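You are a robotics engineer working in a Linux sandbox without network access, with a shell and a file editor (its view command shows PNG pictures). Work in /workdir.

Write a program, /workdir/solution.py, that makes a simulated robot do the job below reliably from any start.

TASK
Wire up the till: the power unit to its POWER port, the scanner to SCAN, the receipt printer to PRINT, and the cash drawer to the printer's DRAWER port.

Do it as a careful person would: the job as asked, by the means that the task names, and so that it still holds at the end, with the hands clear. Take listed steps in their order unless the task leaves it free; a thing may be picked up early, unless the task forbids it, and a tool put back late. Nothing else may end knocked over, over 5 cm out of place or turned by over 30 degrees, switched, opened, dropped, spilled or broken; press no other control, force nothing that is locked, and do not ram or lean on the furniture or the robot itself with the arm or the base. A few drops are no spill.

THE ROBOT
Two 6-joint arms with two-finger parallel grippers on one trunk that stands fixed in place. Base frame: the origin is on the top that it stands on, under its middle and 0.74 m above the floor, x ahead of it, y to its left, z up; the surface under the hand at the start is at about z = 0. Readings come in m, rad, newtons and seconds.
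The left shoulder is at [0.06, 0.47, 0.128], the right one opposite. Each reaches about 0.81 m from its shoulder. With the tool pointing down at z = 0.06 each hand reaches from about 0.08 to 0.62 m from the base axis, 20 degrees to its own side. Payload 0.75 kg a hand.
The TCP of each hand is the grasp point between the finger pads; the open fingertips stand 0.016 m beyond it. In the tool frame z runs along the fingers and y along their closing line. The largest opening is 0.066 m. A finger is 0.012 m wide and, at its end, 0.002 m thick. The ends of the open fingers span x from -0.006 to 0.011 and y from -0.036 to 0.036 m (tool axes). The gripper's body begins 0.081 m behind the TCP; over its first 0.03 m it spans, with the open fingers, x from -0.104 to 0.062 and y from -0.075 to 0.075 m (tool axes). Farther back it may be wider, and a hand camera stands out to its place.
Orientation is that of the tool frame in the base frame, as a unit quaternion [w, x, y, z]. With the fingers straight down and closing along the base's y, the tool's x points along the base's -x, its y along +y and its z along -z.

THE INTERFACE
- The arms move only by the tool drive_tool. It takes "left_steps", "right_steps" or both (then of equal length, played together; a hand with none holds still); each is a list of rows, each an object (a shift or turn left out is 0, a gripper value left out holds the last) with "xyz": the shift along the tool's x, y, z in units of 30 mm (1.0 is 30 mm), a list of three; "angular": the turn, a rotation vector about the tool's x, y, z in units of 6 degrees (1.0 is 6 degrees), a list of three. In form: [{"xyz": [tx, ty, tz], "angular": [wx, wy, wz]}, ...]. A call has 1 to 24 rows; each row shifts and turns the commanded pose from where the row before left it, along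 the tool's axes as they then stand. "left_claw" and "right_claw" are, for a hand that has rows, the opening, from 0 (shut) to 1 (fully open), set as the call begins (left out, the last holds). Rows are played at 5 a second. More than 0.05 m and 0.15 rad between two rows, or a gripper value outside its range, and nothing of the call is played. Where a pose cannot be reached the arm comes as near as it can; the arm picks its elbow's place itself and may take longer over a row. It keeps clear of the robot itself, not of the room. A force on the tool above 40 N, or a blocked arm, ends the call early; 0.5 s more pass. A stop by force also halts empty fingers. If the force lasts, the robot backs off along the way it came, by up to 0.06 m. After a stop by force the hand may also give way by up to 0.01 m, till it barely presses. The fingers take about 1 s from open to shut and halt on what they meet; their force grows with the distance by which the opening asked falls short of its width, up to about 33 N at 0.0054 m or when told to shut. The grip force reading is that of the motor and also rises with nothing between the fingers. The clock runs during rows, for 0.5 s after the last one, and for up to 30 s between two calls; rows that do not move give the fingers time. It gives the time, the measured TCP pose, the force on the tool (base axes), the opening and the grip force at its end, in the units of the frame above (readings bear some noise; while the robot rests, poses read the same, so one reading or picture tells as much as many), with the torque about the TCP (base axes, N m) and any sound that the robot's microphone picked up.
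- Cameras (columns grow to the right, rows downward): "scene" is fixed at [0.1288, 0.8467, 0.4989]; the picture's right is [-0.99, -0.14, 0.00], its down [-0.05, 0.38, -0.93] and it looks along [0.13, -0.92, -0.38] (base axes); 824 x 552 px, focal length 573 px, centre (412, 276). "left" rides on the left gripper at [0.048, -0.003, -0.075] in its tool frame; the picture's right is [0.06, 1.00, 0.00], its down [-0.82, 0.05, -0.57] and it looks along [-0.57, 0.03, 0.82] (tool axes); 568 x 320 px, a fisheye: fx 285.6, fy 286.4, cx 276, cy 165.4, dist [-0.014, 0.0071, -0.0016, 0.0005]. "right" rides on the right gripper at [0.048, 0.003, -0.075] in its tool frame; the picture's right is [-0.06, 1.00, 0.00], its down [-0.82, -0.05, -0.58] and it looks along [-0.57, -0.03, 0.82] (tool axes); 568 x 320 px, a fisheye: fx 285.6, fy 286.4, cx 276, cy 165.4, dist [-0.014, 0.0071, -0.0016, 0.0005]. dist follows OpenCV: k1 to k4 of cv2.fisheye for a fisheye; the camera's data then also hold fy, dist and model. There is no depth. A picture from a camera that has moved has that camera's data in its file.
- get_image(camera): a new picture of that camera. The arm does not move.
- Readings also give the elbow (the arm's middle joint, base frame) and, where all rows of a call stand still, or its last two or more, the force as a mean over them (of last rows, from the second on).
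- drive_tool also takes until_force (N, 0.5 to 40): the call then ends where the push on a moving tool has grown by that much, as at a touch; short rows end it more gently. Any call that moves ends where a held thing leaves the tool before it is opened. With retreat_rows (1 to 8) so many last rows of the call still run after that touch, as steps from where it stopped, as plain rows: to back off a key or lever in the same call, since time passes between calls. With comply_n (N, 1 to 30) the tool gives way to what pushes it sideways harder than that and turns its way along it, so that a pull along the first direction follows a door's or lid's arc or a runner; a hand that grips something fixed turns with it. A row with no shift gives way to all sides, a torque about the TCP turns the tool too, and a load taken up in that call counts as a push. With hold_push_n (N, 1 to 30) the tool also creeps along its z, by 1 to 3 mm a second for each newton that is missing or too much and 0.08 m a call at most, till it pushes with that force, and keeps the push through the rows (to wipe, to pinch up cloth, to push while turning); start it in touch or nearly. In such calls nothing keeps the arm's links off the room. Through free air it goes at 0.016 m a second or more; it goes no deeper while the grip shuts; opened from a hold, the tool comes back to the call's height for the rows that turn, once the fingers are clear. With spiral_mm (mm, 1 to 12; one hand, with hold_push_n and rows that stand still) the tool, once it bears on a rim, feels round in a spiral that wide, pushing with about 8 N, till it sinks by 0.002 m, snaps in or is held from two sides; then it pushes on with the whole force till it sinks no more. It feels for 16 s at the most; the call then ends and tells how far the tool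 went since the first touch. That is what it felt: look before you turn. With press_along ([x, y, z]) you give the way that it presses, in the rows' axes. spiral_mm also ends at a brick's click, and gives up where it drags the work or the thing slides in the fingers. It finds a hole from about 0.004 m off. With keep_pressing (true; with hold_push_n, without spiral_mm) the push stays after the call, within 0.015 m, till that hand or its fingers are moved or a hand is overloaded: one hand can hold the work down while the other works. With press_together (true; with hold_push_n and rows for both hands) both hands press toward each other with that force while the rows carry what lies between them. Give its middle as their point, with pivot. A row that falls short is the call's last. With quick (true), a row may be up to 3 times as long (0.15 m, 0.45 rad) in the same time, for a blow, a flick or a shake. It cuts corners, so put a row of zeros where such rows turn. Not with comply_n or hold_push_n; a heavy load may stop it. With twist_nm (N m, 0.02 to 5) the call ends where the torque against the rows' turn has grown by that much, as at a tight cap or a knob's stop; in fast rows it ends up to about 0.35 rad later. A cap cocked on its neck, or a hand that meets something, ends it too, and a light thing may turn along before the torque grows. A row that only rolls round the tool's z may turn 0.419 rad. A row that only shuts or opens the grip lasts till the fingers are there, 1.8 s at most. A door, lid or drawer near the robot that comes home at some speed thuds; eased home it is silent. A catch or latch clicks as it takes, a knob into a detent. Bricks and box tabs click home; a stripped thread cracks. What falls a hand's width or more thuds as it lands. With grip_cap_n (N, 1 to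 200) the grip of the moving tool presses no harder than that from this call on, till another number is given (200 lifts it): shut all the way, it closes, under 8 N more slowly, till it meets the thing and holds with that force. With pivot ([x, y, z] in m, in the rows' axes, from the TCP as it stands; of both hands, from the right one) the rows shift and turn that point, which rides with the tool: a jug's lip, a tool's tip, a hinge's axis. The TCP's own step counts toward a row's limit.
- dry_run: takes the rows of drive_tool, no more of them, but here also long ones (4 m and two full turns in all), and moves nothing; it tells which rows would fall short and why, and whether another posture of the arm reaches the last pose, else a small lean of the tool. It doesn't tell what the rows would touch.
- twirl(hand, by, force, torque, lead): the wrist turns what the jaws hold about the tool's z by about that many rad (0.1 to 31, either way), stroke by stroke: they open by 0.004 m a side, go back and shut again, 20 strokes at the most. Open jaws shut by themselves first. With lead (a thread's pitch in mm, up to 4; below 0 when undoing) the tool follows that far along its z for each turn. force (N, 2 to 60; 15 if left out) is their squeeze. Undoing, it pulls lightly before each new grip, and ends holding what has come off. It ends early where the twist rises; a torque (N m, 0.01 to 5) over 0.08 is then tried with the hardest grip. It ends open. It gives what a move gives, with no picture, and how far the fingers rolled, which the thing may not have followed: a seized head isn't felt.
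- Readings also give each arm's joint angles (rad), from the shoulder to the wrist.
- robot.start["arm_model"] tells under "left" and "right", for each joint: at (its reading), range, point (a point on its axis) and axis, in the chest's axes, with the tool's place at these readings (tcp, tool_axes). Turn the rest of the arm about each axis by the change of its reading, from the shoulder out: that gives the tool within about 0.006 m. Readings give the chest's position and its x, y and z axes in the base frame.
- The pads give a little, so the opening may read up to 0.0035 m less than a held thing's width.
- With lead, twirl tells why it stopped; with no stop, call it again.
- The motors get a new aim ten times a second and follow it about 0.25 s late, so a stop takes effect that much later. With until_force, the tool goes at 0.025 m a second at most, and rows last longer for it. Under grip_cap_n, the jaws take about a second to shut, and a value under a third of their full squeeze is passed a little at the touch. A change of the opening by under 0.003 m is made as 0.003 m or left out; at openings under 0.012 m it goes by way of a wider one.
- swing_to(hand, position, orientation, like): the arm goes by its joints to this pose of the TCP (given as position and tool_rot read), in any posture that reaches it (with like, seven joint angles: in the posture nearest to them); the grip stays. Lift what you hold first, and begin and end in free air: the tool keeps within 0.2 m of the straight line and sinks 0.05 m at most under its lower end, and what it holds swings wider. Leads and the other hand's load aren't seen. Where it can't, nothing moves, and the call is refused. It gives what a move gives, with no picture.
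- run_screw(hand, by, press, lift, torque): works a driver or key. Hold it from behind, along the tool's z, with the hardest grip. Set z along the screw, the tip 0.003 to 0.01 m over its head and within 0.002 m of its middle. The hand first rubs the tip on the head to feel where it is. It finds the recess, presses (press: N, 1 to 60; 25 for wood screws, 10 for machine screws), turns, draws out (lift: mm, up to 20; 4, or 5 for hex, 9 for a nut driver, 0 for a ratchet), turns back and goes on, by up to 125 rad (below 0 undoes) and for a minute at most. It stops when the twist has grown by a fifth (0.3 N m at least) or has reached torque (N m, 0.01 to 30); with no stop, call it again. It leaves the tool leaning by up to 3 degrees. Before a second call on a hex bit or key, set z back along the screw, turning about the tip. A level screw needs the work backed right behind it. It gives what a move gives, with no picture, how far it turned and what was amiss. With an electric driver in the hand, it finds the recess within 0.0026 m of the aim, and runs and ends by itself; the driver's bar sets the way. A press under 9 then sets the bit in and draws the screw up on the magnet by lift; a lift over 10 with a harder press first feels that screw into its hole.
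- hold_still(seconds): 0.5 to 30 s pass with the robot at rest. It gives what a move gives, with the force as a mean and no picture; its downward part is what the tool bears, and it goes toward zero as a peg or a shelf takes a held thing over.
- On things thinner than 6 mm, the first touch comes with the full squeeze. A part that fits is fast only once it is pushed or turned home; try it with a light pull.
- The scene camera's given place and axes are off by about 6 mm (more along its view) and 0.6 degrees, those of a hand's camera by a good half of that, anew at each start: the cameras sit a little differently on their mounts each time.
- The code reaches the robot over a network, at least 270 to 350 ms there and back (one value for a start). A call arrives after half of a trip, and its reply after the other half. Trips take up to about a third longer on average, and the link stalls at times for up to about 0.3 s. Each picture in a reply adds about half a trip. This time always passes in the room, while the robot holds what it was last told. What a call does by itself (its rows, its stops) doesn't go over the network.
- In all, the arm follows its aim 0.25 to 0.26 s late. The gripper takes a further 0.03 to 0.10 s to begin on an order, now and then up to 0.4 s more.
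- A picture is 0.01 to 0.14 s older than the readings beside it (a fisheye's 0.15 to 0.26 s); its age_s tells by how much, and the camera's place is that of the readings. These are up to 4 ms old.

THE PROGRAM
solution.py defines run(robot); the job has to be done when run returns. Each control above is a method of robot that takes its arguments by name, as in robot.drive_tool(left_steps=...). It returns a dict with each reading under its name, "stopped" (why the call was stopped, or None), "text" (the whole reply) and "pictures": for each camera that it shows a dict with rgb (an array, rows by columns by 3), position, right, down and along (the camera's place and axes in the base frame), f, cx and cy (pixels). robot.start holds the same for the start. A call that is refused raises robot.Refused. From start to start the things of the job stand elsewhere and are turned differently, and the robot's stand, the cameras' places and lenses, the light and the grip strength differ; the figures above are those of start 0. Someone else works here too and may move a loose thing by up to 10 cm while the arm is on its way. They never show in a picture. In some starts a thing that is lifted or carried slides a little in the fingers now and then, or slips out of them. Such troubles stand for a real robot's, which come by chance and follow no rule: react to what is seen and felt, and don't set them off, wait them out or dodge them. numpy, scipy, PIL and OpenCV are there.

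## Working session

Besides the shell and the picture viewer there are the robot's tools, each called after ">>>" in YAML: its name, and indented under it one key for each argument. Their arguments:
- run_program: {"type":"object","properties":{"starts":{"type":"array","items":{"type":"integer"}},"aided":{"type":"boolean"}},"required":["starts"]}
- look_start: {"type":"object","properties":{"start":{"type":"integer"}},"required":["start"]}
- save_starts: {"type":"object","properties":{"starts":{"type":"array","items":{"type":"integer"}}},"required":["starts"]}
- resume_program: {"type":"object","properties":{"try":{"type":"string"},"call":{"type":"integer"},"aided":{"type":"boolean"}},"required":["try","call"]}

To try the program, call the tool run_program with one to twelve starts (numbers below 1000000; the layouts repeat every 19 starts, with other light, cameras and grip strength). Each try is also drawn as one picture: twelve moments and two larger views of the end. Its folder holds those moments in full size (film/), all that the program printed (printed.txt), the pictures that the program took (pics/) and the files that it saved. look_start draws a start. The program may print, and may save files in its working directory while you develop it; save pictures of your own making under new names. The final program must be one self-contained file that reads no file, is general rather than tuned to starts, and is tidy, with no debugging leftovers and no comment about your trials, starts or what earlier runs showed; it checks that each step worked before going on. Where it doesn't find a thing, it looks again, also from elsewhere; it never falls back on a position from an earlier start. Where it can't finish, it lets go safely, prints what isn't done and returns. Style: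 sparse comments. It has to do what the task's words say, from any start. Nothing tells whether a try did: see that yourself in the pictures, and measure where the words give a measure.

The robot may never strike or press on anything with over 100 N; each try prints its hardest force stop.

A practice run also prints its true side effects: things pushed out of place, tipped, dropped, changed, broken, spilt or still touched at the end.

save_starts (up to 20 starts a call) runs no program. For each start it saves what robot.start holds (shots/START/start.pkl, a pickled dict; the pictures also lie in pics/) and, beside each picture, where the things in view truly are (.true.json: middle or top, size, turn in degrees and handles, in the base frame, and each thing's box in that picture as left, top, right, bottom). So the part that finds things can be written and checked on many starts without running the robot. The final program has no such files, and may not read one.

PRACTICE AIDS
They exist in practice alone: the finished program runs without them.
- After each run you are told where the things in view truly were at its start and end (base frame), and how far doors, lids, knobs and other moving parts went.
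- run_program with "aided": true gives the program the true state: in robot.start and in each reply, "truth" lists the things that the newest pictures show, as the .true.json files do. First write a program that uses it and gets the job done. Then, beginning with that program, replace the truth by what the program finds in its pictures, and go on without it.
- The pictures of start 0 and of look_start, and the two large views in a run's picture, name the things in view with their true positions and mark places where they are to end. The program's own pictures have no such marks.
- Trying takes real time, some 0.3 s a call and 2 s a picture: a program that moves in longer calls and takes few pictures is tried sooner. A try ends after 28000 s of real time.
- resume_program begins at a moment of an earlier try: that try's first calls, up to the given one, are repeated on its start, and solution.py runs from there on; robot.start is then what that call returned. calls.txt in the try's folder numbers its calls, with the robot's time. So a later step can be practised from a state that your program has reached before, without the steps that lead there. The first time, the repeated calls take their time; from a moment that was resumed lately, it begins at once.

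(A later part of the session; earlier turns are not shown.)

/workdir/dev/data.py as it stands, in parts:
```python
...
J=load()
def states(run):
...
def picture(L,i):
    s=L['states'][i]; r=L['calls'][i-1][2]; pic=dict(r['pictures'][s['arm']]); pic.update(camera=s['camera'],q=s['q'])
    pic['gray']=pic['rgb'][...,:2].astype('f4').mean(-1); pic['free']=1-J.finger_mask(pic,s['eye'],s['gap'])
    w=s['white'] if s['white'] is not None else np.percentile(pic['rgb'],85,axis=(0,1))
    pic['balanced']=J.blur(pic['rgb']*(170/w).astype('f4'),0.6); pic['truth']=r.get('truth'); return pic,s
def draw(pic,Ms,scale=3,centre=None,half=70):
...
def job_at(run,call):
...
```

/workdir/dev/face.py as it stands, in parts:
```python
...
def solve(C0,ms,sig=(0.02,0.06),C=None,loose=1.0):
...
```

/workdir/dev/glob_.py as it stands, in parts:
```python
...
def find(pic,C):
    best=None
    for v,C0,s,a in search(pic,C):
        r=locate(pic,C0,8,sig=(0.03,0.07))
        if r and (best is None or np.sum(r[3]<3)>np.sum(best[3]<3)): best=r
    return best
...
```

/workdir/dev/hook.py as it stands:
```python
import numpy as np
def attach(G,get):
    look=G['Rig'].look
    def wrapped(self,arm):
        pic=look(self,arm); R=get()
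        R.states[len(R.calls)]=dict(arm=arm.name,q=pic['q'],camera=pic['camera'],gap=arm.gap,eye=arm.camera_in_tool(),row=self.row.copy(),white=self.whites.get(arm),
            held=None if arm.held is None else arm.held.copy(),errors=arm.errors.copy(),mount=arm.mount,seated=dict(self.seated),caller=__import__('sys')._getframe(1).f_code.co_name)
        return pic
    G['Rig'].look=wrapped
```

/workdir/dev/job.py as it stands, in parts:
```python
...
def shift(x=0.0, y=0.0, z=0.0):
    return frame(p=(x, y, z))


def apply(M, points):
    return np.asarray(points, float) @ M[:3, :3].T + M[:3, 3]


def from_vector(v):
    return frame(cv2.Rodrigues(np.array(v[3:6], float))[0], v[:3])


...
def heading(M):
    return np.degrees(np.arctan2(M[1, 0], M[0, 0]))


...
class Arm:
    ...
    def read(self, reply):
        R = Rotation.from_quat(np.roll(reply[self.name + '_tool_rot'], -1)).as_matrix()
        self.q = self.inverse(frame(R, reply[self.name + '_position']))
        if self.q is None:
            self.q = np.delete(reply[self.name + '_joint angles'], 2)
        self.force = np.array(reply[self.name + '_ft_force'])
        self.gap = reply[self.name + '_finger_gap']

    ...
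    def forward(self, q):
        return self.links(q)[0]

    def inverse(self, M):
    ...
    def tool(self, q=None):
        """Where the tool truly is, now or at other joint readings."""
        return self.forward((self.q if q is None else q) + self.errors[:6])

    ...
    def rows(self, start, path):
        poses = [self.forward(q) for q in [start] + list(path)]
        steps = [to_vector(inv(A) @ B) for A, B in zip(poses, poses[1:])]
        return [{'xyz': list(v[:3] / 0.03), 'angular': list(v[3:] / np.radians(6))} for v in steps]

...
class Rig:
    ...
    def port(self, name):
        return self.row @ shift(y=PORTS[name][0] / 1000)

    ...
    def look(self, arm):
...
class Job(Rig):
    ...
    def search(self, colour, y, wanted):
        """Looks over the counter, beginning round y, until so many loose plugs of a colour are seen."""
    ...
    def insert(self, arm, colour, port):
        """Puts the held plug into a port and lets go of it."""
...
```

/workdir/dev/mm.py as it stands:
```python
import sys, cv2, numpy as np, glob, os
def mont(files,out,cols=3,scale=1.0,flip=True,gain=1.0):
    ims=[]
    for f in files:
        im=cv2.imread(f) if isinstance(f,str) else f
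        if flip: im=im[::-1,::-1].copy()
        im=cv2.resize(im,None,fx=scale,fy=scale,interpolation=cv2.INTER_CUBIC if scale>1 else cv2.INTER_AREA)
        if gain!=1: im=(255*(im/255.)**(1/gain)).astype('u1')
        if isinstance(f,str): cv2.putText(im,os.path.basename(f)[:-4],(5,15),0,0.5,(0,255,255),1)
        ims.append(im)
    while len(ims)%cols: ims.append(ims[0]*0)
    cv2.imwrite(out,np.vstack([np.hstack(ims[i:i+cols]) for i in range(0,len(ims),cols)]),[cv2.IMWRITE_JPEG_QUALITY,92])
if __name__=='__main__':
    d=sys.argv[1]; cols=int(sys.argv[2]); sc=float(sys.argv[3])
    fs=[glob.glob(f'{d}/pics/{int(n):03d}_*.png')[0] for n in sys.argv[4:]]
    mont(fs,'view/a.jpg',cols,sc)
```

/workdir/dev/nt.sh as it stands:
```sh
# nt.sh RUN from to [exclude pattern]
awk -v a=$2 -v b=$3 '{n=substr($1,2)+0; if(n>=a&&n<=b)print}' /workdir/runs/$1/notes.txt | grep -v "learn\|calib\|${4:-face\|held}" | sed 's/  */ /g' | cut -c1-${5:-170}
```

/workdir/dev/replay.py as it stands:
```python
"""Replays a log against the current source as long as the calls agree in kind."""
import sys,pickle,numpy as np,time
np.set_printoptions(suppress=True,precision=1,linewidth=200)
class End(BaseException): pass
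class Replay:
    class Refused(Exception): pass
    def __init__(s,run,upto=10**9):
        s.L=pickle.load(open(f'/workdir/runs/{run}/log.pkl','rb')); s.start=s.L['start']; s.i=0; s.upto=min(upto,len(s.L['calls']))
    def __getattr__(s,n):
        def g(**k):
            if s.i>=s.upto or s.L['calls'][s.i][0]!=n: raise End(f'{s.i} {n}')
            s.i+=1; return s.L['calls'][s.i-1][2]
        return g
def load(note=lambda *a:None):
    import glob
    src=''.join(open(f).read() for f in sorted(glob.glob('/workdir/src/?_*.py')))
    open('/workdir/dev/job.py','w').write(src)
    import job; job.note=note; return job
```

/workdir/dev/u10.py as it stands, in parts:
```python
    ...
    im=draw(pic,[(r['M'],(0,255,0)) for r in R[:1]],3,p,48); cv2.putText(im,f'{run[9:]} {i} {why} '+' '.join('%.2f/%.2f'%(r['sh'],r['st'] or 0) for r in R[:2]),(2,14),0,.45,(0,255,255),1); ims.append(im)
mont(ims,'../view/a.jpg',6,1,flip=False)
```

```bash
cd /workdir/dev; python3 - <<'E'
import pickle,glob,re
L=pickle.load(open('../runs/017_start43/log.pkl','rb'))
for i in (191,192): print(L['calls'][i-1][2]['text'][:700].replace('\n',' | '))
print(set(l[:150] for c in L['calls'] for l in c[2].get('text','').split('\n') if re.search('sound|click|hear|micro',l)))
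print(L['calls'][190][2].keys())
E
cat > hd.py <<'E'
"""hd.py RUN from to: estimated against true pose of the held plug, in the port's axes."""
from data import *
L=states(sys.argv[1]); S=sorted(L['states'])
for i in S:
    s=L['states'][i]
    if int(sys.argv[2])<=i<=int(sys.argv[3]) and s['held'] is not None:
        P=s['camera']@J.inv(s['eye'])@s['held']; T=[t for t in L['calls'][i-1][2]['truth'] if t['name'].endswith('plug')]
        t=min(T,key=lambda t:J.norm(t['centre']-P[:3,3]),default=None)
        print(i,P[:3,3]*1000,round(J.heading(P),1),'pitch',round(np.degrees(-P[2,0]),1),'true',t and (t['centre'],t['yaw']+90,t.get('tilt')),round(s['gap'],4))
E
python3 hd.py 017_start44 270 353; python3 hd.py 017_start41 335 367
```

```text
time: 312.5 | left_position: [0.2253, 0.4256, 0.2372] | left_tool_rot: [-0.014, 0.201, 0.979, 0.009] | left_ft_force: [-0.1, 0.1, -0.4] | left_moment: [0.04, 0.01, 0.01] | left_finger_gap: 0.0658 | left_finger_force: 0.0 | left_joint angles: [0.279, -0.606, 0.0, 2.082, -0.016, 1.695, -0.129] | left_elbow: [-0.0571, 0.504, 0.409] | right_position: [0.3577, 0.0772, 0.0528] | right_tool_rot: [0.239, 0.008, 0.971, 0.001] | right_ft_force: [-17.4, 0.4, 1.7] | right_moment: [-0.09, 0.13, -0.04] | right_finger_gap: 0.0159 | right_finger_force: 33.7 | right_joint angles: [1.213, 1.002, 0.0, 0.602, -0.459, 1.379, 1.281] | right_elbow: [0.1602, -0.2031, 0.2398] | right joints allow a turn about the tool's z of: [1.745, -4.189] | chest p
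time: 313.9 | left_position: [0.2254, 0.4256, 0.2372] | left_tool_rot: [-0.014, 0.201, 0.979, 0.009] | left_ft_force: [0.4, -0.1, -0.1] | left_moment: [-0.03, -0.04, 0.03] | left_finger_gap: 0.0658 | left_finger_force: 0.0 | left_joint angles: [0.279, -0.606, 0.0, 2.082, -0.016, 1.695, -0.129] | left_elbow: [-0.0571, 0.504, 0.409] | right_position: [0.3578, 0.0772, 0.0534] | right_tool_rot: [0.239, 0.008, 0.971, 0.002] | right_ft_force: [0.2, -3.3, -1.3] | right_moment: [0.1, 0.0, 0.06] | right_finger_gap: 0.0159 | right_finger_force: 32.9 | right_joint angles: [1.213, 1.0, 0.0, 0.602, -0.459, 1.381, 1.281] | right_elbow: [0.1602, -0.2031, 0.2398] | right joints allow a turn about the tool's z of: [1.745, -4.189] | chest posit
{'heard: snap'}
dict_keys(['stopped', 'text', 'time', 'left_position', 'left_tool_rot', 'left_ft_force', 'left_moment', 'left_finger_gap', 'left_finger_force', 'left_joint angles', 'left_elbow', 'right_position', 'right_tool_rot', 'right_ft_force', 'right_moment', 'right_finger_gap', 'right_finger_force', 'right_joint angles', 'right_elbow', "right joints allow a turn about the tool's z of", 'chest position', 'chest axes', 'stops so far', 'truth', 'pictures'])
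273 [ 103.3 -274.4   26. ] -83.9 pitch -1.8 true ([0.106, -0.271, 0.028], -83.0, 90) 0.0163
278 [ 334.6 -103.1   32.8] -0.4 pitch -0.4 true ([0.334, -0.101, 0.033], 0.0, 90) 0.0163
280 [ 344.1 -107.1   29.7] -0.6 pitch -0.2 true ([0.343, -0.105, 0.03], 0.0, 90) 0.0163
282 [ 351.7 -104.5   32.3] -0.6 pitch -0.6 true ([0.35, -0.102, 0.033], 0.0, 91) 0.0163
290 [ 362.3 -104.1   31.3] -1.3 pitch -0.2 true ([0.361, -0.102, 0.032], 0.0, 90) 0.0161
293 [ 362.3 -104.1   30.9] -1.3 pitch 0.1 true ([0.361, -0.102, 0.032], 0.0, 90) 0.0161
296 [ 362.5 -104.1   30.8] -1.4 pitch -0.1 true ([0.361, -0.102, 0.032], 0.0, 90) 0.0158
298 [ 336.7 -105.6   29.2] -1.4 pitch -0.2 true ([0.334, -0.103, 0.031], 0.0, 90) 0.0158
300 [ 344.  -103.8   34.6] -0.9 pitch -0.4 true ([0.342, -0.101, 0.036], 0.0, 90) 0.0158
302 [ 350.3 -105.2   31.5] -0.5 pitch -0.3 true ([0.348, -0.103, 0.033], 1.0, 90) 0.0158
311 [ 365.3 -104.7   32.3] -0.7 pitch -0.1 true ([0.363, -0.102, 0.034], 1.0, 86) 0.0158
314 [ 365.7 -104.9   32.2] -0.5 pitch -0.1 true ([0.363, -0.102, 0.034], 1.0, 86) 0.0158
317 [ 365.8 -104.9   32.2] -0.5 pitch -0.1 true ([0.363, -0.102, 0.034], 1.0, 86) 0.0158
319 [ 335.6 -105.8   31.8] -0.4 pitch -0.4 true ([0.333, -0.103, 0.033], 2.0, 84) 0.0158
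321 [ 345.3 -105.4   32.3] -0.7 pitch 0.1 true ([0.343, -0.103, 0.034], 1.0, 88) 0.0158
323 [ 348.5 -103.1   33.8] -0.7 pitch -0.2 true ([0.346, -0.1, 0.035], 1.0, 89) 0.0158
332 [ 361.1 -102.8   32.6] -1.2 pitch -0.3 true ([0.358, -0.1, 0.034], 1.0, 89) 0.0158
335 [ 361.4 -102.4   32.6] -0.9 pitch -0.3 true ([0.358, -0.099, 0.034], 1.0, 89) 0.0158
338 [ 361.4 -102.2   32.3] -0.9 pitch -0.2 true ([0.358, -0.099, 0.034], 1.0, 89) 0.0158
340 [ 335.5 -104.9   31.5] -0.7 pitch -0.0 true ([0.332, -0.102, 0.034], 1.0, 89) 0.0158
342 [ 343.  -104.6   28.6] -0.9 pitch -0.4 true ([0.34, -0.102, 0.03], 1.0, 89) 0.0158
344 [ 352.1 -105.3   30.6] -0.5 pitch -0.5 true ([0.349, -0.102, 0.032], 1.0, 89) 0.0158
353 [ 369.9 -105.    30.8] -0.9 pitch 0.1 true ([0.367, -0.102, 0.032], 0.0, 89) 0.0158
343 [   7.8 -327.    28.2] -106.0 pitch 0.2 true ([0.011, -0.322, 0.03], 254.0, 90) 0.016
349 [232.8 -95.9  37.9] 0.5 pitch -0.3 true ([0.231, -0.098, 0.04], 0.0, 90) 0.016
351 [244.4 -99.8  31.3] 0.4 pitch -0.4 true ([0.242, -0.102, 0.033], 0.0, 90) 0.016
353 [ 250.2 -100.6   30.6] 0.2 pitch -0.2 true ([0.248, -0.102, 0.032], 0.0, 90) 0.016
361 [ 265.  -100.2   30.9] 0.3 pitch 0.1 true ([0.263, -0.102, 0.033], 0.0, 88) 0.016
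364 [ 265.2 -100.3   30.9] 0.2 pitch 0.1 true ([0.263, -0.102, 0.033], 0.0, 88) 0.016
367 [ 265.4 -100.2   30.3] 0.0 pitch 0.2 true ([0.263, -0.102, 0.033], 0.0, 88) 0.016
```

```bash
cd /workdir/dev; cat > st.py <<'E'
from data import *
from scipy.spatial.transform import Rotation as Ro
import collections
def aims(L):
    A={n:J.Arm(n,L['start']) for n in('left','right')}; C={n:a.forward(a.q) for n,a in A.items()}
    for i,(n,k,r) in enumerate(L['calls'],1):
        if n!='drive_tool': continue
        for nm,a in A.items():
            a.read(r)
            if nm+'_steps' in k:
                P=[]
                for row in k[nm+'_steps']: C[nm]=C[nm]@J.from_vector(np.r_[np.array(row.get('xyz',(0,0,0)))*.03,np.array(row.get('angular',(0,0,0)))*np.radians(6)]); P.append(C[nm])
                yield i,a,P,r
            if r['stopped']: C[nm]=a.forward(a.q)
if __name__=='__main__':
  for run in sys.argv[1:]:
    L=states(run); N=collections.defaultdict(str)
    for s in L['notes']:
        w=s.split()
        if w[1] in('press','stop','depth'): N[int(w[0][1:-1])]=' '.join(w[1:4])
    for i,a,P,r in aims(L):
        lag=[(a.inverse(p)-a.q) for p in P]; d=[J.norm((p-a.forward(a.q))[:3,3]) for p in P]
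        snap='snap' in r['text']
        if snap: print(run[9:],i,'SNAP',N[i])
        elif r['stopped'] or abs(lag[-1]).max()>.125: print(run[9:],i,a.name[0],N[i],[round(l[0],3) for l in np.array(lag).tolist()][-5:],'%.3f %.3f'%(abs(lag[-1][1:]).max(),d[-1]),(r['stopped'] or '')[:45])
E
python3 st.py 017_start43 017_start44 017_start45 | head -90
```

```text
43 61 SNAP press 30 [11.7
43 96 SNAP press 25 [11.8
43 132 SNAP press 25 [
43 171 r stop 20 [6.5 [-0.145, -0.167, -0.167] 0.049 0.113 stopped in row 3 (right hand): the arm was bl
43 173 r press 15 [ [-0.031, -0.063, -0.094, -0.126, -0.126] 0.041 0.086 
43 174 r stop 25 [6.6 [-0.167, -0.209, -0.209] 0.067 0.142 stopped in row 3 (right hand): the arm was bl
43 176 r press 15 [ [-0.032, -0.063, -0.095, -0.126, -0.126] 0.038 0.085 
43 177 r stop 30 [6.7 [-0.157, -0.188, -0.22, -0.251, -0.251] 0.080 0.171 stopped in row 3 (right hand): the arm was bl
43 191 r press 15 [ [-0.104, -0.125, -0.125] 0.043 0.085 
43 192 r stop 20 [ [-0.147, -0.17, -0.17] 0.055 0.115 stopped in row 3 (right hand): the arm was bl
43 194 r press 15 [ [-0.032, -0.063, -0.095, -0.126, -0.126] 0.038 0.085 
43 195 r stop 25 [ [-0.167, -0.209, -0.209] 0.065 0.142 stopped in row 3 (right hand): the arm was bl
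43 197 r press 15 [ [-0.031, -0.062, -0.094, -0.126, -0.126] 0.043 0.085 
43 198 r stop 30 [ [-0.156, -0.187, -0.218, -0.25, -0.25] 0.085 0.170 stopped in row 3 (right hand): the arm was bl
43 248 r press 15 [ [-0.105, -0.126, -0.126] 0.051 0.087 
43 249 r stop 20 [7.3 [-0.147, -0.17, -0.17] 0.063 0.117 stopped in row 3 (right hand): the arm was bl
43 251 r press 15 [ [-0.032, -0.063, -0.095, -0.126, -0.126] 0.039 0.086 
43 252 r stop 25 [7.1 [-0.167, -0.209, -0.209] 0.069 0.142 stopped in row 3 (right hand): the arm was bl
43 254 r press 15 [ [-0.032, -0.063, -0.095, -0.126, -0.126] 0.041 0.086 
43 255 r stop 30 [7.4 [-0.157, -0.188, -0.22, -0.251, -0.251] 0.081 0.171 stopped in row 3 (right hand): the arm was bl
43 293 SNAP stop 25 [11.6
43 329 SNAP press 20 [11.7
43 368 SNAP press 15 [11.5
43 406 SNAP press 25 [15.1
43 407 r stop 30 [15.1 [-0.072, -0.084, -0.084] 0.052 0.041 stopped in row 3 (right hand): the force on t
43 443 r stop 30 [11.8 [-0.133, -0.146, -0.146] 0.054 0.070 stopped in row 3 (right hand): the arm was bl
43 447 r stop 35 [11.9 [-0.14, -0.164, -0.164] 0.065 0.078 stopped in row 3 (right hand): the arm was bl
43 450 r stop 30 [11.9 [-0.105, -0.14, -0.14] 0.056 0.067 stopped in row 3 (right hand): the arm was bl
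43 466 r stop 30 [13.9 [-0.131, -0.145, -0.145] 0.058 0.069 stopped in row 3 (right hand): the arm was bl
43 474 r  [0.022, 0.04, 0.058, 0.077, 0.077] 0.053 0.034 stopped in row 5 (right hand): the force on t
43 475 r  [0.017, 0.037, 0.057, 0.079, 0.079] 0.054 0.033 stopped in row 5 (right hand): the force on t
44 68 SNAP press 30 [10.6
44 69 l stop 35 [12. [-0.041, -0.047, -0.047] 0.074 0.045 stopped in row 3 (left hand): the force on th
44 102 SNAP press 25 [11.8
44 139 SNAP press 25 [11.2
44 140 l stop 30 [11.3 [-0.074, -0.086, -0.086] 0.056 0.043 stopped in row 3 (left hand): the force on th
44 173 SNAP press 15 [10.4
44 175 l stop 25 [11.2 [-0.136, -0.152, -0.152] 0.057 0.082 stopped in row 3 (left hand): the arm was blo
44 194 SNAP press 15 [11.3
44 241 l stop 20 [ [-0.124, -0.144, -0.144] 0.052 0.086 stopped in row 3 (left hand): the arm was blo
44 244 SNAP stop 25 [11.6
44 289 r stop 25 [ [-0.134, -0.148, -0.148] 0.044 0.074 stopped in row 3 (right hand): the arm was bl
44 292 r stop 25 [ [-0.114, -0.143, -0.143] 0.051 0.073 stopped in row 3 (right hand): the arm was bl
44 295 r stop 30 [ [-0.129, -0.172, -0.172] 0.058 0.088 stopped in row 3 (right hand): the arm was bl
44 310 r stop 25 [ [-0.125, -0.139, -0.139] 0.063 0.073 stopped in row 3 (right hand): the arm was bl
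44 313 r stop 25 [ [-0.115, -0.144, -0.144] 0.046 0.073 stopped in row 3 (right hand): the arm was bl
44 316 r stop 30 [ [-0.129, -0.172, -0.172] 0.062 0.088 stopped in row 3 (right hand): the arm was bl
44 331 r stop 25 [4.2 [-0.133, -0.147, -0.147] 0.054 0.074 stopped in row 3 (right hand): the arm was bl
44 334 r stop 25 [4.2 [-0.114, -0.143, -0.143] 0.049 0.073 stopped in row 3 (right hand): the arm was bl
44 337 r stop 30 [4.2 [-0.13, -0.173, -0.173] 0.058 0.088 stopped in row 3 (right hand): the arm was bl
44 351 SNAP press 20 [12.8
44 413 SNAP press 25 [14.8
45 60 SNAP press 25 [11.6
45 107 SNAP press 20 [11.6
45 144 SNAP press 25 [12.8
45 180 SNAP press 15 [11.5
45 181 r stop 20 [11.6 [-0.144, -0.169, -0.169] 0.056 0.114 stopped in row 3 (right hand): the arm was bl
45 214 SNAP press 15 [10.8
45 215 l stop 20 [11. [-0.121, -0.143, -0.143] 0.049 0.086 stopped in row 3 (left hand): the arm was blo
45 252 SNAP stop 25 [11.8
45 284 SNAP press 20 [14.6
45 285 r press 25 [15.7 [-0.11, -0.126, -0.126] 0.054 0.060 
45 323 SNAP press 30 [15.4
```

```bash
cd /workdir; cat > dev/resume.py <<'E'
from data import *
import st
def resumed(robot,run,call):
    job,L=job_at(run,call); job.robot=robot
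    for i,a,P,r in st.aims(L):
        if i>call: break
        arm=getattr(job,a.name); arm.aim=a.q.copy() if r['stopped'] else a.inverse(P[-1])
    for i,s in L['states'].items():
        if i<=call and s['white'] is not None: job.whites[getattr(job,s['arm'])]=s['white']
    return job
E
cat > solution.py <<'E'
import sys; sys.path.insert(0,'/workdir/dev')
from resume import *
def run(robot):
    job=resumed(robot,'017_start43',191); arm=job.right; port='SCAN'
    tip=lambda:(J.inv(job.port(port))@arm.tool()@arm.held@J.shift(.025))
    def show(tag,r=None): print(tag,tip()[:3,3]*1000,arm.force,'lag',(arm.aim-arm.q)*1000,r and (r['stopped'] or '')[:50],r and 'snap' in r['text'])
    show('start')
    x=arm.forward(arm.aim)[:3,:3].T@[1,0,0]
    for f in (20,26,30):
        r=robot.drive_tool(right_steps=[{}]*8,hold_push_n=f,press_along=list(x)); arm.read(r); show(f,r)
        print(r['text'][r['text'].find('chest axes'):][60:500])
        if r['stopped'] or 'snap' in r['text']: break
E
```

```text
(no output)
```

>>> resume_program:
  try: "017_start43"
  call: 191

```text
start 43: the program ran to its end; ended at 315 s after 1 calls; force stops 0; side effects: wj blue lead b is still touched; picture: runs/018_start43/film.png
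truly, at the start (base frame, m): red lead middle [0.3, 0.099, 0.003]; red plug middle [0.276, 0.322, 0.008], turned 6.0 degrees; red plug middle [0.324, -0.124, 0.008], turned -174.0 degrees; yellow lead middle [0.178, -0.158, 0.004]; yellow plug middle [0.128, 0.062, 0.008], turned 9.0 degrees; yellow plug middle [0.237, -0.376, 0.008], turned -166.0 degrees; blue lead middle [0.228, 0.016, 0.003]; blue plug middle [0.248, 0.239, 0.008], turned -5.0 degrees; blue plug middle [0.21, -0.207, 0.008], turned 175.0 degrees; black lead middle [0.18, -0.043, 0.003]; black plug middle [0.191, 0.178, 0.008], turned 2.0 degrees; black plug middle [0.169, -0.261, 0.008], turned -168.0 degrees
truly, at the end (base frame, m): red lead middle [0.263, 0.262, 0.015]; red plug middle [0.367, 0.385, 0.032], turned -90.0 degrees; red plug middle [0.367, 0.145, 0.032], turned -90.0 degrees; yellow lead middle [0.178, -0.158, 0.004]; yellow plug middle [0.128, 0.062, 0.008], turned 9.0 degrees; yellow plug middle [0.237, -0.376, 0.008], turned -166.0 degrees; blue lead middle [0.253, 0.169, 0.014]; blue plug middle [0.367, 0.27, 0.032], turned -90.0 degrees; blue plug middle [0.363, 0.075, 0.033], turned -90.0 degrees; black lead middle [0.168, -0.04, 0.003]; black plug middle [0.176, 0.184, 0.008], turned -7.0 degrees; black plug middle [0.17, -0.263, 0.008], turned -175.0 degrees; front fence middle [0.338, 0.594, 0.029], turned 0.0 degrees; price ticket middle [0.213, 0.66, 0.03], turned -90.0 degrees; price ticket middle [0.263, 0.66, 0.03], turned -90.0 degrees; lane divider middle [0.368, 0.642, 0.038], turned -90.0 degrees
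start [7.1 0.8 0.4] [-17.4   0.4   1.7] lag [-125.3   -5.9    9.9  -43.2  -19.2    1.3] None None
20 [7.6 0.9 1. ] [ 1.  -2.3 -0.6] lag [-123.6  -26.1   53.8  -48.9  -49.6   14.1] stopped in row 4 (right hand): the arm was blocked False
0]]
stops so far: 4
stopped in row 4 (right hand): the arm was blocked; the commanded pose is now the measured one
```

```bash
cd /workdir; cat > solution.py <<'E'
import sys; sys.path.insert(0,'/workdir/dev')
from resume import *
def run(robot):
    job=resumed(robot,'017_start43',191); arm=job.right; port='SCAN'
    tip=lambda:(J.inv(job.port(port))@arm.tool()@arm.held@J.shift(.025))
    def play(aims,tag,**k):
        r=robot.drive_tool(right_steps=arm.rows(arm.aim,aims),**k); arm.read(r); arm.aim=arm.q.copy() if r['stopped'] else aims[-1]
        print(tag,tip()[:3,3]*1000,arm.force,(r['stopped'] or '')[:50],'snap' in r['text']); return r['stopped'] or 'snap' in r['text']
    rates=arm.rates(arm.q); lever=(job.port(port)@tip()-arm.tool())[:3,3]
    def load(F,T=(0,0,0)): return rates.T@np.r_[F,np.cross(lever,F)+T]/J.STIFFNESS
    aim=arm.aim.copy()
    for tag,d in (('z5',load([0,0,5.])),('z10',load([0,0,10.])),('yaw',load([0,0,0.],[0,0,.3])*[0,1,1,1,1,1]),('pitch',load([0,0,0.],[0,.4,0])),('roll',load([0,0,0.],[.3,0,0]))):
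        print((d*1000).round())
        if play([aim+d,aim+d,aim-d,aim-d]*3+[aim],tag): return
    radial=(job.port(port)[:3,3]-arm.shoulder)*[1,1,0]; radial/=J.norm(radial)
    for f in (4,8,12):
        if play([aim+load(radial*f)]*3,f'radial {f}'): return
E
```

```text
(no output)
```

>>> resume_program:
  try: "017_start43"
  call: 191

```text
start 43: the program ran to its end; ended at 330 s after 5 calls; force stops 0; side effects: wj blue lead b is still touched; picture: runs/019_start43/film.png
truly, at the start (base frame, m): red lead middle [0.3, 0.099, 0.003]; red plug middle [0.276, 0.322, 0.008], turned 6.0 degrees; red plug middle [0.324, -0.124, 0.008], turned -174.0 degrees; yellow lead middle [0.178, -0.158, 0.004]; yellow plug middle [0.128, 0.062, 0.008], turned 9.0 degrees; yellow plug middle [0.237, -0.376, 0.008], turned -166.0 degrees; blue lead middle [0.228, 0.016, 0.003]; blue plug middle [0.248, 0.239, 0.008], turned -5.0 degrees; blue plug middle [0.21, -0.207, 0.008], turned 175.0 degrees; black lead middle [0.18, -0.043, 0.003]; black plug middle [0.191, 0.178, 0.008], turned 2.0 degrees; black plug middle [0.169, -0.261, 0.008], turned -168.0 degrees
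truly, at the end (base frame, m): red lead middle [0.263, 0.262, 0.015]; red plug middle [0.367, 0.385, 0.032], turned -90.0 degrees; red plug middle [0.367, 0.145, 0.032], turned -90.0 degrees; yellow lead middle [0.178, -0.158, 0.004]; yellow plug middle [0.128, 0.062, 0.008], turned 9.0 degrees; yellow plug middle [0.237, -0.376, 0.008], turned -166.0 degrees; blue lead middle [0.255, 0.169, 0.014]; blue plug middle [0.367, 0.27, 0.032], turned -90.0 degrees; blue plug middle [0.366, 0.075, 0.032], turned -90.0 degrees; black lead middle [0.168, -0.04, 0.003]; black plug middle [0.176, 0.184, 0.008], turned -7.0 degrees; black plug middle [0.17, -0.263, 0.008], turned -175.0 degrees; front fence middle [0.338, 0.594, 0.029], turned 0.0 degrees; price ticket middle [0.213, 0.66, 0.03], turned -90.0 degrees; price ticket middle [0.263, 0.66, 0.03], turned -90.0 degrees; lane divider middle [0.368, 0.642, 0.038], turned -90.0 degrees
[  0. -13.  -9.  -8.  -2.  -0.]
z5 [7.2 0.6 0.4] [-14.5   6.1   7.4]  False
[  0. -25. -17. -17.  -4.  -0.]
z10 [ 7.6  0.8 -0. ] [-13.4   7.2   7.1]  False
[ 0. -0. -0. -0. -1. -5.]
yaw [7.6 0.9 0. ] [-15.5   6.6   1.8]  False
[-0.  1.  1.  5.  1. -0.]
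pitch [7.6 0.8 0. ] [-16.4   1.9   0.6]  False
[-0. -1. -1.  2. -3.  3.]
roll [10.5  0.7 -0.2] [-15.2  -1.8  -2.9]  True
```

```bash
cd /workdir; sh dev/nt.sh 017_start43 436 451; sh dev/nt.sh 017_start41 353 361; cat > solution.py <<'E'
import sys; sys.path.insert(0,'/workdir/dev')
from resume import *
def run(robot):
    for name,call,port,colour in (('017_start43',191,'SCAN','blue'),('017_start44',288,'PRINTER','black'),('017_start43',442,'DRAWER','yellow'),('017_start41',359,'PRINTER','black')):
        if abs(states(name)['calls'][call-1][2]['time']-robot.start['time'])<1.5: break
    job=resumed(robot,name,call); arm=job.right
    tip=lambda:(J.inv(job.port(port))@arm.tool()@arm.held@J.shift(.015+J.TIP[colour]))
    def play(aims,tag,**k):
        r=robot.drive_tool(right_steps=arm.rows(arm.aim,aims),**k); arm.read(r); arm.aim=arm.q.copy() if r['stopped'] else aims[-1]
        print(tag,tip()[:3,3]*1000,arm.force,(r['stopped'] or '')[:50],'snap' in r['text']); return r['stopped'] or 'snap' in r['text']
    rates=arm.rates(arm.q); lever=(job.port(port)@tip()-arm.tool())[:3,3]; print(name,tip()[:3,3]*1000)
    def turn(w): w=np.radians(w); return np.linalg.solve(rates,np.r_[-np.cross(w,lever),w])
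    aim=arm.aim.copy()
    for tag,d in (('none',turn([0,0,0])),('roll1',turn([1,0,0])),('roll3',turn([3,0,0])),('yaw',turn([0,0,1.5])),('pitch',turn([0,1.5,0]))):
        if play([aim+d,aim+d,aim-d,aim-d]*2+[aim],tag): return
E
```

```text
[436] tip [-1. -0.3 -0.6 -6.3 10.3 -0.6]
[437] press 0 [ 3.8 -0.4 -0.6] [-2.8 -4.1 -0.1]
[438] press 5 [ 5.2 -0.6 -0.6] [-6.1 -2.7 -2.1]
[439] press 10 [ 6.5 -0.5 -0.6] [-11.2 -1.1 -2.4]
[440] press 15 [ 9.8 -0.4 -0.8] [-14.7 -0.8 -2.9]
[441] press 20 [10.8 -0.4 -1. ] [-22.5 0.4 -1.5]
[442] press 25 [11.6 -0.4 -0.9] [-30.3 -0.5 -1.5]
[443] stop 30 [11.8 -0.5 -0.7]
[444] depth 11.84
[445] press 15 [11.7 -0.5 -0.9] [-16.2 -0.3 1.5]
[446] press 25 [11.7 -0.5 -1.1] [-27.4 0.4 -1. ]
[447] stop 35 [11.9 -0.4 -0.7]
[448] depth 11.72
[449] press 15 [11.7 -0.5 -1. ] [-18.7 -1.4 2.1]
[450] stop 30 [11.9 -0.3 -0.7]
[451] depth 11.61
[353] tip [-5.6 -0.7 -1.4 -4.6 -9. -2.6]
[354] tip [-1.4 -0.1 -0.4 -5.4 -8.9 -4.7]
[355] press 0 [ 3.9 -0.4 -0.8] [-2.3 -3.9 0.2]
[356] press 5 [ 5.3 -0. -1.1] [-6. -1.5 -1.7]
[357] press 10 [ 6.7 -0.1 -1.4] [-12.7 -1. 1.2]
[358] press 15 [ 7.9 0. -1.2] [-17.3 -4.3 -0.6]
[359] press 20 [ 9. 0.1 -1.1] [-24.4 -2.4 -1.2]
[360] stop 25 [ 9.4 -0.1 -1.2]
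[361] depth 9.21
```

>>> resume_program:
  try: "017_start43"
  call: 191

```text
start 43: the program ran to its end; ended at 324 s after 4 calls; force stops 0; side effects: wj blue lead b is still touched; picture: runs/020_start43/film.png
truly, at the start (base frame, m): red lead middle [0.3, 0.099, 0.003]; red plug middle [0.276, 0.322, 0.008], turned 6.0 degrees; red plug middle [0.324, -0.124, 0.008], turned -174.0 degrees; yellow lead middle [0.178, -0.158, 0.004]; yellow plug middle [0.128, 0.062, 0.008], turned 9.0 degrees; yellow plug middle [0.237, -0.376, 0.008], turned -166.0 degrees; blue lead middle [0.228, 0.016, 0.003]; blue plug middle [0.248, 0.239, 0.008], turned -5.0 degrees; blue plug middle [0.21, -0.207, 0.008], turned 175.0 degrees; black lead middle [0.18, -0.043, 0.003]; black plug middle [0.191, 0.178, 0.008], turned 2.0 degrees; black plug middle [0.169, -0.261, 0.008], turned -168.0 degrees
truly, at the end (base frame, m): red lead middle [0.263, 0.262, 0.015]; red plug middle [0.367, 0.385, 0.032], turned -90.0 degrees; red plug middle [0.367, 0.145, 0.032], turned -90.0 degrees; yellow lead middle [0.178, -0.158, 0.004]; yellow plug middle [0.128, 0.062, 0.008], turned 9.0 degrees; yellow plug middle [0.237, -0.376, 0.008], turned -166.0 degrees; blue lead middle [0.255, 0.169, 0.014]; blue plug middle [0.367, 0.27, 0.032], turned -90.0 degrees; blue plug middle [0.367, 0.075, 0.032], turned -90.0 degrees; black lead middle [0.168, -0.04, 0.003]; black plug middle [0.176, 0.184, 0.008], turned -7.0 degrees; black plug middle [0.17, -0.263, 0.008], turned -175.0 degrees; front fence middle [0.338, 0.594, 0.029], turned 0.0 degrees; price ticket middle [0.213, 0.66, 0.03], turned -90.0 degrees; price ticket middle [0.263, 0.66,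 0.03], turned -90.0 degrees; lane divider middle [0.368, 0.642, 0.038], turned -90.0 degrees
017_start43 [7.1 0.8 0.4]
none [7.2 0.6 0.5] [-16.3   2.4   3.4]  False
roll1 [7.4 0.8 0.4] [-15.3   8.7   6.9]  False
roll3 [ 7.9  0.8 -0.1] [-13.2  10.6   5.8]  False
yaw [11.7  0.1 -0. ] [-12.6   8.7   2.4]  True
```

>>> resume_program:
  try: "017_start44"
  call: 288

```text
start 44: the program ran to its end; ended at 469 s after 2 calls; force stops 2, the hardest at 40 N; side effects: wj black lead b is still touched; picture: runs/021_start44/film.png
truly, at the start (base frame, m): red lead middle [0.275, 0.183, 0.003]; red plug middle [0.217, 0.399, 0.008], turned 15.0 degrees; red plug middle [0.332, -0.034, 0.008], turned -165.0 degrees; yellow lead middle [0.227, -0.199, 0.003]; yellow plug middle [0.249, 0.026, 0.008], turned -6.0 degrees; yellow plug middle [0.203, -0.423, 0.008], turned 174.0 degrees; blue lead middle [0.229, 0.01, 0.003]; blue plug middle [0.254, 0.233, 0.008], turned -5.0 degrees; blue plug middle [0.19, -0.21, 0.008], turned 165.0 degrees; black lead middle [0.128, -0.009, 0.003]; black plug middle [0.147, 0.214, 0.008], turned -5.0 degrees; black plug middle [0.109, -0.232, 0.008], turned 175.0 degrees
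truly, at the end (base frame, m): red lead middle [0.262, 0.262, 0.016]; red plug middle [0.367, 0.385, 0.033], turned -90.0 degrees; red plug middle [0.367, 0.145, 0.032], turned -90.0 degrees; yellow lead middle [0.227, -0.199, 0.003]; yellow plug middle [0.249, 0.026, 0.008], turned -6.0 degrees; yellow plug middle [0.203, -0.423, 0.008], turned 174.0 degrees; blue lead middle [0.255, 0.169, 0.014]; blue plug middle [0.367, 0.27, 0.032], turned -90.0 degrees; blue plug middle [0.367, 0.075, 0.033], turned -89.0 degrees; black lead middle [0.251, -0.051, 0.016]; black plug middle [0.366, 0.005, 0.032], turned -90.0 degrees; black plug middle [0.367, -0.102, 0.032], turned -90.0 degrees; front fence middle [0.338, 0.594, 0.029], turned 0.0 degrees; price ticket middle [0.213, 0.66, 0.03], turned -90.0 degrees; price ticket middle [0.263, 0.66, 0.03], turned -90.0 degrees; lane divider middle [0.368, 0.642, 0.038], turned -90.0 degrees
017_start44 [ 6.  -0.5  0.3]
none [ 5.9 -0.7  0.4] [-28.5  -6.3   3.6]  False
roll1 [12.8 -0.8  0.8] [-21.3   2.9   1.5]  True
```

>>> resume_program:
  try: "017_start43"
  call: 442

```text
start 43: the program ran to its end; ended at 728 s after 5 calls; force stops 1, the hardest at 40 N; side effects: wj yellow lead a is still touched; picture: runs/022_start43/film.png
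truly, at the start (base frame, m): red lead middle [0.3, 0.099, 0.003]; red plug middle [0.276, 0.322, 0.008], turned 6.0 degrees; red plug middle [0.324, -0.124, 0.008], turned -174.0 degrees; yellow lead middle [0.178, -0.158, 0.004]; yellow plug middle [0.128, 0.062, 0.008], turned 9.0 degrees; yellow plug middle [0.237, -0.376, 0.008], turned -166.0 degrees; blue lead middle [0.228, 0.016, 0.003]; blue plug middle [0.248, 0.239, 0.008], turned -5.0 degrees; blue plug middle [0.21, -0.207, 0.008], turned 175.0 degrees; black lead middle [0.18, -0.043, 0.003]; black plug middle [0.191, 0.178, 0.008], turned 2.0 degrees; black plug middle [0.169, -0.261, 0.008], turned -168.0 degrees
truly, at the end (base frame, m): red lead middle [0.263, 0.262, 0.015]; red plug middle [0.367, 0.385, 0.032], turned -90.0 degrees; red plug middle [0.367, 0.145, 0.032], turned -90.0 degrees; yellow lead middle [0.251, -0.234, 0.014]; yellow plug middle [0.369, -0.168, 0.032], turned -90.0 degrees; yellow plug middle [0.369, -0.3, 0.032], turned -90.0 degrees; blue lead middle [0.255, 0.169, 0.014]; blue plug middle [0.367, 0.27, 0.032], turned -90.0 degrees; blue plug middle [0.367, 0.075, 0.033], turned -90.0 degrees; black lead middle [0.265, -0.088, 0.016]; black plug middle [0.365, 0.004, 0.032], turned -88.0 degrees; black plug middle [0.367, -0.102, 0.032], turned -89.0 degrees; front fence middle [0.338, 0.594, 0.029], turned 0.0 degrees; price ticket middle [0.213, 0.66, 0.03], turned -90.0 degrees; price ticket middle [0.263, 0.66, 0.03], turned -90.0 degrees; lane divider middle [0.368, 0.642, 0.038], turned -90.0 degrees
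017_start43 [11.3 -0.  -0.7]
none [14.8 -0.1 -1.8] [-23.7   2.2  -6.7]  False
roll1 [14.9 -0.1 -1.8] [-25.9   3.4  -2.5]  False
roll3 [15.3 -0.2 -2.1] [-23.6   4.7   1.1]  False
yaw [15.5 -0.7 -1.9] [-23.6   4.5  -4.4]  False
pitch [16.5 -0.1 -1.6] [-22.2   3.6  -2.6]  False
```

```bash
cd /workdir; rm -rf runs/01[89]_* runs/02[0-2]_*; cat > dev/hs.py <<'E'
import re,sys,glob,numpy as np
rows=[]
for f in sorted(glob.glob(f'/workdir/runs/{sys.argv[1]}*/notes.txt')):
    col=''
    for l in open(f):
        w=l.split()
        if w[1]=='grasp': col=w[2]+' '+w[3]
        if w[1]!='held': continue
        v=[float(x) for x in re.findall(r'-?\d+\.?\d*(?:e-?\d+)?',l[l.index('held'):])]
        rows.append((f.split('/')[-2][9:],w[0],col,w[2]=='True',v))
for c in('red','blue','black PRINT','black PRINTER','yellow'):
    for first in(True,False):
        V=np.array([r[4] for r in rows if (r[2]==c or r[2].split()[0]==c) and r[3]==first]); 
        print(c,first,len(V),'wide',np.median(V[:,[1,2,3,5]],0).round(1),V[:,[1,2,3,5]].std(0).round(1),'count',np.percentile(V[:,7],[5,50]),np.percentile(V[:,15],[5,50]))
for r in rows:
    v=r[4]
    if (np.linalg.norm(v[1:4])>3 or abs(v[5])>120 or v[7]>v[15]+7): print(*r[:4],v[0],v[1:4],v[5],v[7],v[15])
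E
python3 dev/hs.py 017 | cut -c1-130; sh dev/nt.sh 017_start41 44 52;  sh dev/nt.sh 017_start41 67 73; sh dev/nt.sh 017_start45 70 77;  sh dev/nt.sh 017_start44 366 372
```

```text
red True 13 wide [0.1 0.2 0.1 4. ] [ 1.1  0.4  0.5 11.8] count [24.6 33. ] [23.8 33. ]
red False 86 wide [ 0.   0.   0.  -1.8] [ 1.3  0.1  1.  50.1] count [23.75 34.  ] [20.25 32.  ]
blue True 11 wide [-0.3  0.2  0.7 16.9] [ 0.8  0.4  0.5 18.5] count [30. 34.] [28. 34.]
blue False 73 wide [ 0.1  0.  -0.1 -9.9] [ 0.7  0.1  0.7 67.1] count [26. 33.] [19.6 32. ]
black PRINT True 5 wide [-0.6  0.2  0.3 -2.3] [ 0.6  0.4  0.4 13.4] count [32.2 33. ] [32.2 33. ]
black PRINT False 21 wide [  0.3   0.   -0.1 -14.1] [4.000e-01 1.000e-01 8.000e-01 1.204e+02] count [13. 27.] [10. 25.]
black PRINTER True 5 wide [-0.8  0.4  0.8 24.8] [ 0.6  0.4  0.3 18.7] count [26.4 32. ] [24.2 32. ]
black PRINTER False 52 wide [ 0.1  0.   0.  -3.6] [ 0.6  0.1  0.6 89.6] count [18.55 27.5 ] [17. 25.]
yellow True 7 wide [ 0.2  0.3  0.2 -8.6] [ 2.9  0.3  0.4 79.9] count [12.2 31. ] [ 4. 31.]
yellow False 46 wide [-0.3  0.1 -0.1 28.6] [ 1.3  0.6  0.9 58.1] count [ 8.  29.5] [ 4. 28.]
38 [62] red OUT False 0.0158 [-2.8, -0.3, 2.0] 64.2 34.0 26.0
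38 [102] red OUT False 0.0158 [-2.9, -0.2, 2.2] 59.9 33.0 26.0
38 [135] red POWER False 0.0158 [-2.4, -0.1, 1.9] 48.8 37.0 29.0
38 [143] red POWER False 0.0158 [2.0, 0.1, -1.5] -31.9 37.0 27.0
38 [156] red POWER False 0.0158 [-2.5, -0.2, 2.0] 48.8 37.0 29.0
38 [164] red POWER False 0.0158 [2.4, 0.1, -1.8] -41.0 36.0 29.0
38 [166] red POWER False 0.0158 [2.0, 0.2, -1.4] -48.2 35.0 27.0
38 [176] red POWER False 0.0158 [-2.8, -0.1, 2.0] 90.7 34.0 22.0
38 [184] red POWER False 0.0158 [2.4, 0.1, -1.7] -38.5 35.0 26.0
38 [267] blue SCAN False 0.0158 [-0.2, 0.1, 1.6] -234.8 24.0 18.0
38 [294] black PRINT False 0.0158 [0.3, -0.0, 0.9] -192.7 27.0 25.0
38 [302] black PRINT False 0.0158 [-0.1, -0.3, 1.8] -308.3 15.0 10.0
38 [327] black PRINTER False 0.0158 [-0.0, 0.0, 1.5] -230.3 29.0 25.0
39 [51] red OUT False 0.0165 [1.2, -0.1, -1.7] -164.8 18.0 17.0
39 [55] red OUT False 0.0165 [1.4, 0.0, -1.5] -153.6 22.0 19.0
39 [64] red OUT False 0.0157 [-3.7, -0.6, 0.6] 54.9 33.0 24.0
39 [104] red POWER False 0.0157 [-2.5, -0.2, 1.9] 46.6 34.0 25.0
39 [116] red POWER False 0.0157 [2.6, 0.4, -1.6] -76.1 33.0 30.0
39 [133] red POWER False 0.016 [2.6, 0.2, -1.9] -36.3 34.0 30.0
41 [247] blue SCAN False 0.016 [0.9, 0.3, -1.0] -267.4 37.0 19.0
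41 [302] black PRINT False 0.016 [0.4, -0.1, -0.5] -99.3 35.0 25.0
41 [306] black PRINT False 0.016 [0.6, -0.0, 0.7] -293.2 31.0 26.0
41 [318] black PRINT False 0.016 [0.5, -0.2, 0.6] -231.5 15.0 13.0
41 [373] black PRINTER False 0.016 [0.6, -0.1, 0.6] -159.2 34.0 28.0
41 [392] black PRINTER False 0.016 [0.8, -0.0, 2.0] -295.1 32.0 26.0
43 [98] red POWER False 0.0159 [-3.3, -0.1, 2.2] 62.0 34.0 27.0
43 [121] blue SCANNER False 0.0159 [0.4, 0.0, -0.2] -75.0 32.0 22.0
43 [160] blue SCAN False 0.0159 [-0.6, 0.1, 0.5] -59.4 34.0 25.0
43 [322] black PRINTER False 0.0159 [-0.2, -0.0, 1.4] -189.9 24.0 22.0
43 [359] black PRINT False 0.0159 [0.3, 0.1, 1.1] -205.8 27.0 22.0
43 [370] black PRINT False 0.0159 [0.4, -0.1, 1.7] -314.2 15.0 9.0
44 [70] red OUT False 0.0158 [-3.0, -0.1, 1.6] 104.3 29.0 22.0
44 [176] blue SCAN False 0.0158 [-2.6, -0.1, 2.0] 60.7 29.0 20.0
44 [179] blue SCAN False 0.0158 [-0.5, 0.0, 1.8] -221.0 31.0 26.0
44 [182] blue SCAN False 0.0158 [-0.4, 0.0, 1.8] -222.5 31.0 25.0
44 [184] blue SCAN False 0.0158 [2.4, 0.2, -1.7] -46.1 34.0 26.0
44 [197] blue SCAN False 0.0158 [-0.3, 0.2, 1.5] -238.2 26.0 20.0
44 [282] black PRINTER False 0.0163 [0.9, 0.0, 0.2] -223.4 27.0 22.0
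44 [300] black PRINTER False 0.0158 [0.4, -0.2, 1.2] -279.5 27.0 25.0
44 [319] black PRINTER False 0.0158 [-0.2, -0.1, -0.4] 90.1 31.0 19.0
44 [321] black PRINTER False 0.0158 [-0.1, -0.1, 1.6] -206.2 28.0 22.0
44 [344] black PRINTER False 0.0158 [0.6, -0.1, 0.9] -177.3 29.0 23.0
44 [433] yellow DRAWER True 0.0161 [-0.5, -0.2, -0.9] -231.9 5.0 4.0
44 [449] yellow DRAWER True 0.0161 [7.4, 0.7, -0.3] -3.9 29.0 4.0
44 [473] yellow DRAWER False 0.0172 [1.2, 0.9, -0.1] 249.0 9.0 4.0
44 [508] yellow DRAWER False 0.0167 [-5.1, 1.6, 0.8] 228.5 13.0 7.0
44 [510] yellow DRAWER False 0.0167 [-5.3, 1.7, 1.1] 227.1 13.0 6.0
44 [520] yellow DRAWER False 0.0167 [-0.7, 2.0, -0.9] 50.2 16.0 8.0
45 [109] red POWER False 0.016 [-1.3, -0.0, 2.6] -299.4 26.0 21.0
45 [182] blue SCAN False 0.016 [0.4, 0.4, 1.2] -254.9 26.0 18.0
45 [210] black PRINT False 0.016 [0.2, 0.1, 1.1] -230.0 27.0 23.0
45 [216] black PRINT False 0.016 [0.8, 0.1, 0.6] -237.0 13.0 11.0
45 [243] black PRINTER False 0.016 [0.4, -0.0, 1.0] -207.0 28.0 26.0
[45] grasp red OUT left [251.3 286.9 6.7] 84.57 5.704 [ 72.6 24. -16. ]
[48] hover [ 0.7 -0.6 0.7 6.3 5.6 7.7] 1
[51] descent [ 1.3 -0.4 0.1] [-0.4 -1.5 2.2]
[52] gap 0.0175
[52] TROUBLE the fingers did not close on the plug alone
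[69] hover [ 0.6 -0.2 1. 7.3 -0.6 -6.5] 0.9692
[72] descent [-0.3 -0.2 0.2] [-1. 0.3 2.3]
[73] gap 0.0175
[73] TROUBLE the fingers did not close on the plug alone
[71] grasp red POWER left [292.9 12.4 5.9] -76.93 2.7 [-76.9 32. 0. ]
[73] hover [ 1.1 -0.2 0.8 -0.4 -4.8 1.3] 0.9531
[76] descent [ 2.1 -1.6 6.6] [-2.8 7.1 7.7]
[77] descent [ 3.1 -4.5 6.6] [0.1 3. 8.4]
[77] TROUBLE the fingers did not get down
[366] grasp yellow DRAWER right [246.9 23.8 4.1] 83.87 4.347 [83.9 32. 0. ]
[368] hover [ 1.4 -1.7 2. -10.6 -14.8 -16.2] 0.8906
[371] descent [4.2 0.9 4.4] [-0.6 -6.6 5.6]
[372] descent [5. 3.6 2.9] [ 2. -0.2 4. ]
[372] TROUBLE the fingers did not get down
```

```bash
cd /workdir/dev; cat > hv.py <<'E'
"""hv.py run:call ... : the held plug with the estimate after that look."""
from data import *
from mm import mont
ims=[]
for a in sys.argv[1:]:
    run,i=a.split(':'); i=int(i); run=run if '_' in run else '017_start'+run; L=states(run); pic,s=picture(L,i)
    P=s['camera']@J.inv(s['eye'])@s['held']
    im=draw(pic,[(P,(0,255,0))],3,J.apply(P,(-.008,0,0)),62); cv2.putText(im,a,(2,14),0,.5,(0,255,255),1); ims.append(im)
mont(ims,'../view/a.jpg',5,1,flip=False)
E
python3 hv.py 38:44 38:53 38:62 39:51 41:247 45:210 45:216 44:282 44:319 41:302 44:433 44:449 44:473 44:508 45:287
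```

```text
(no output)
```

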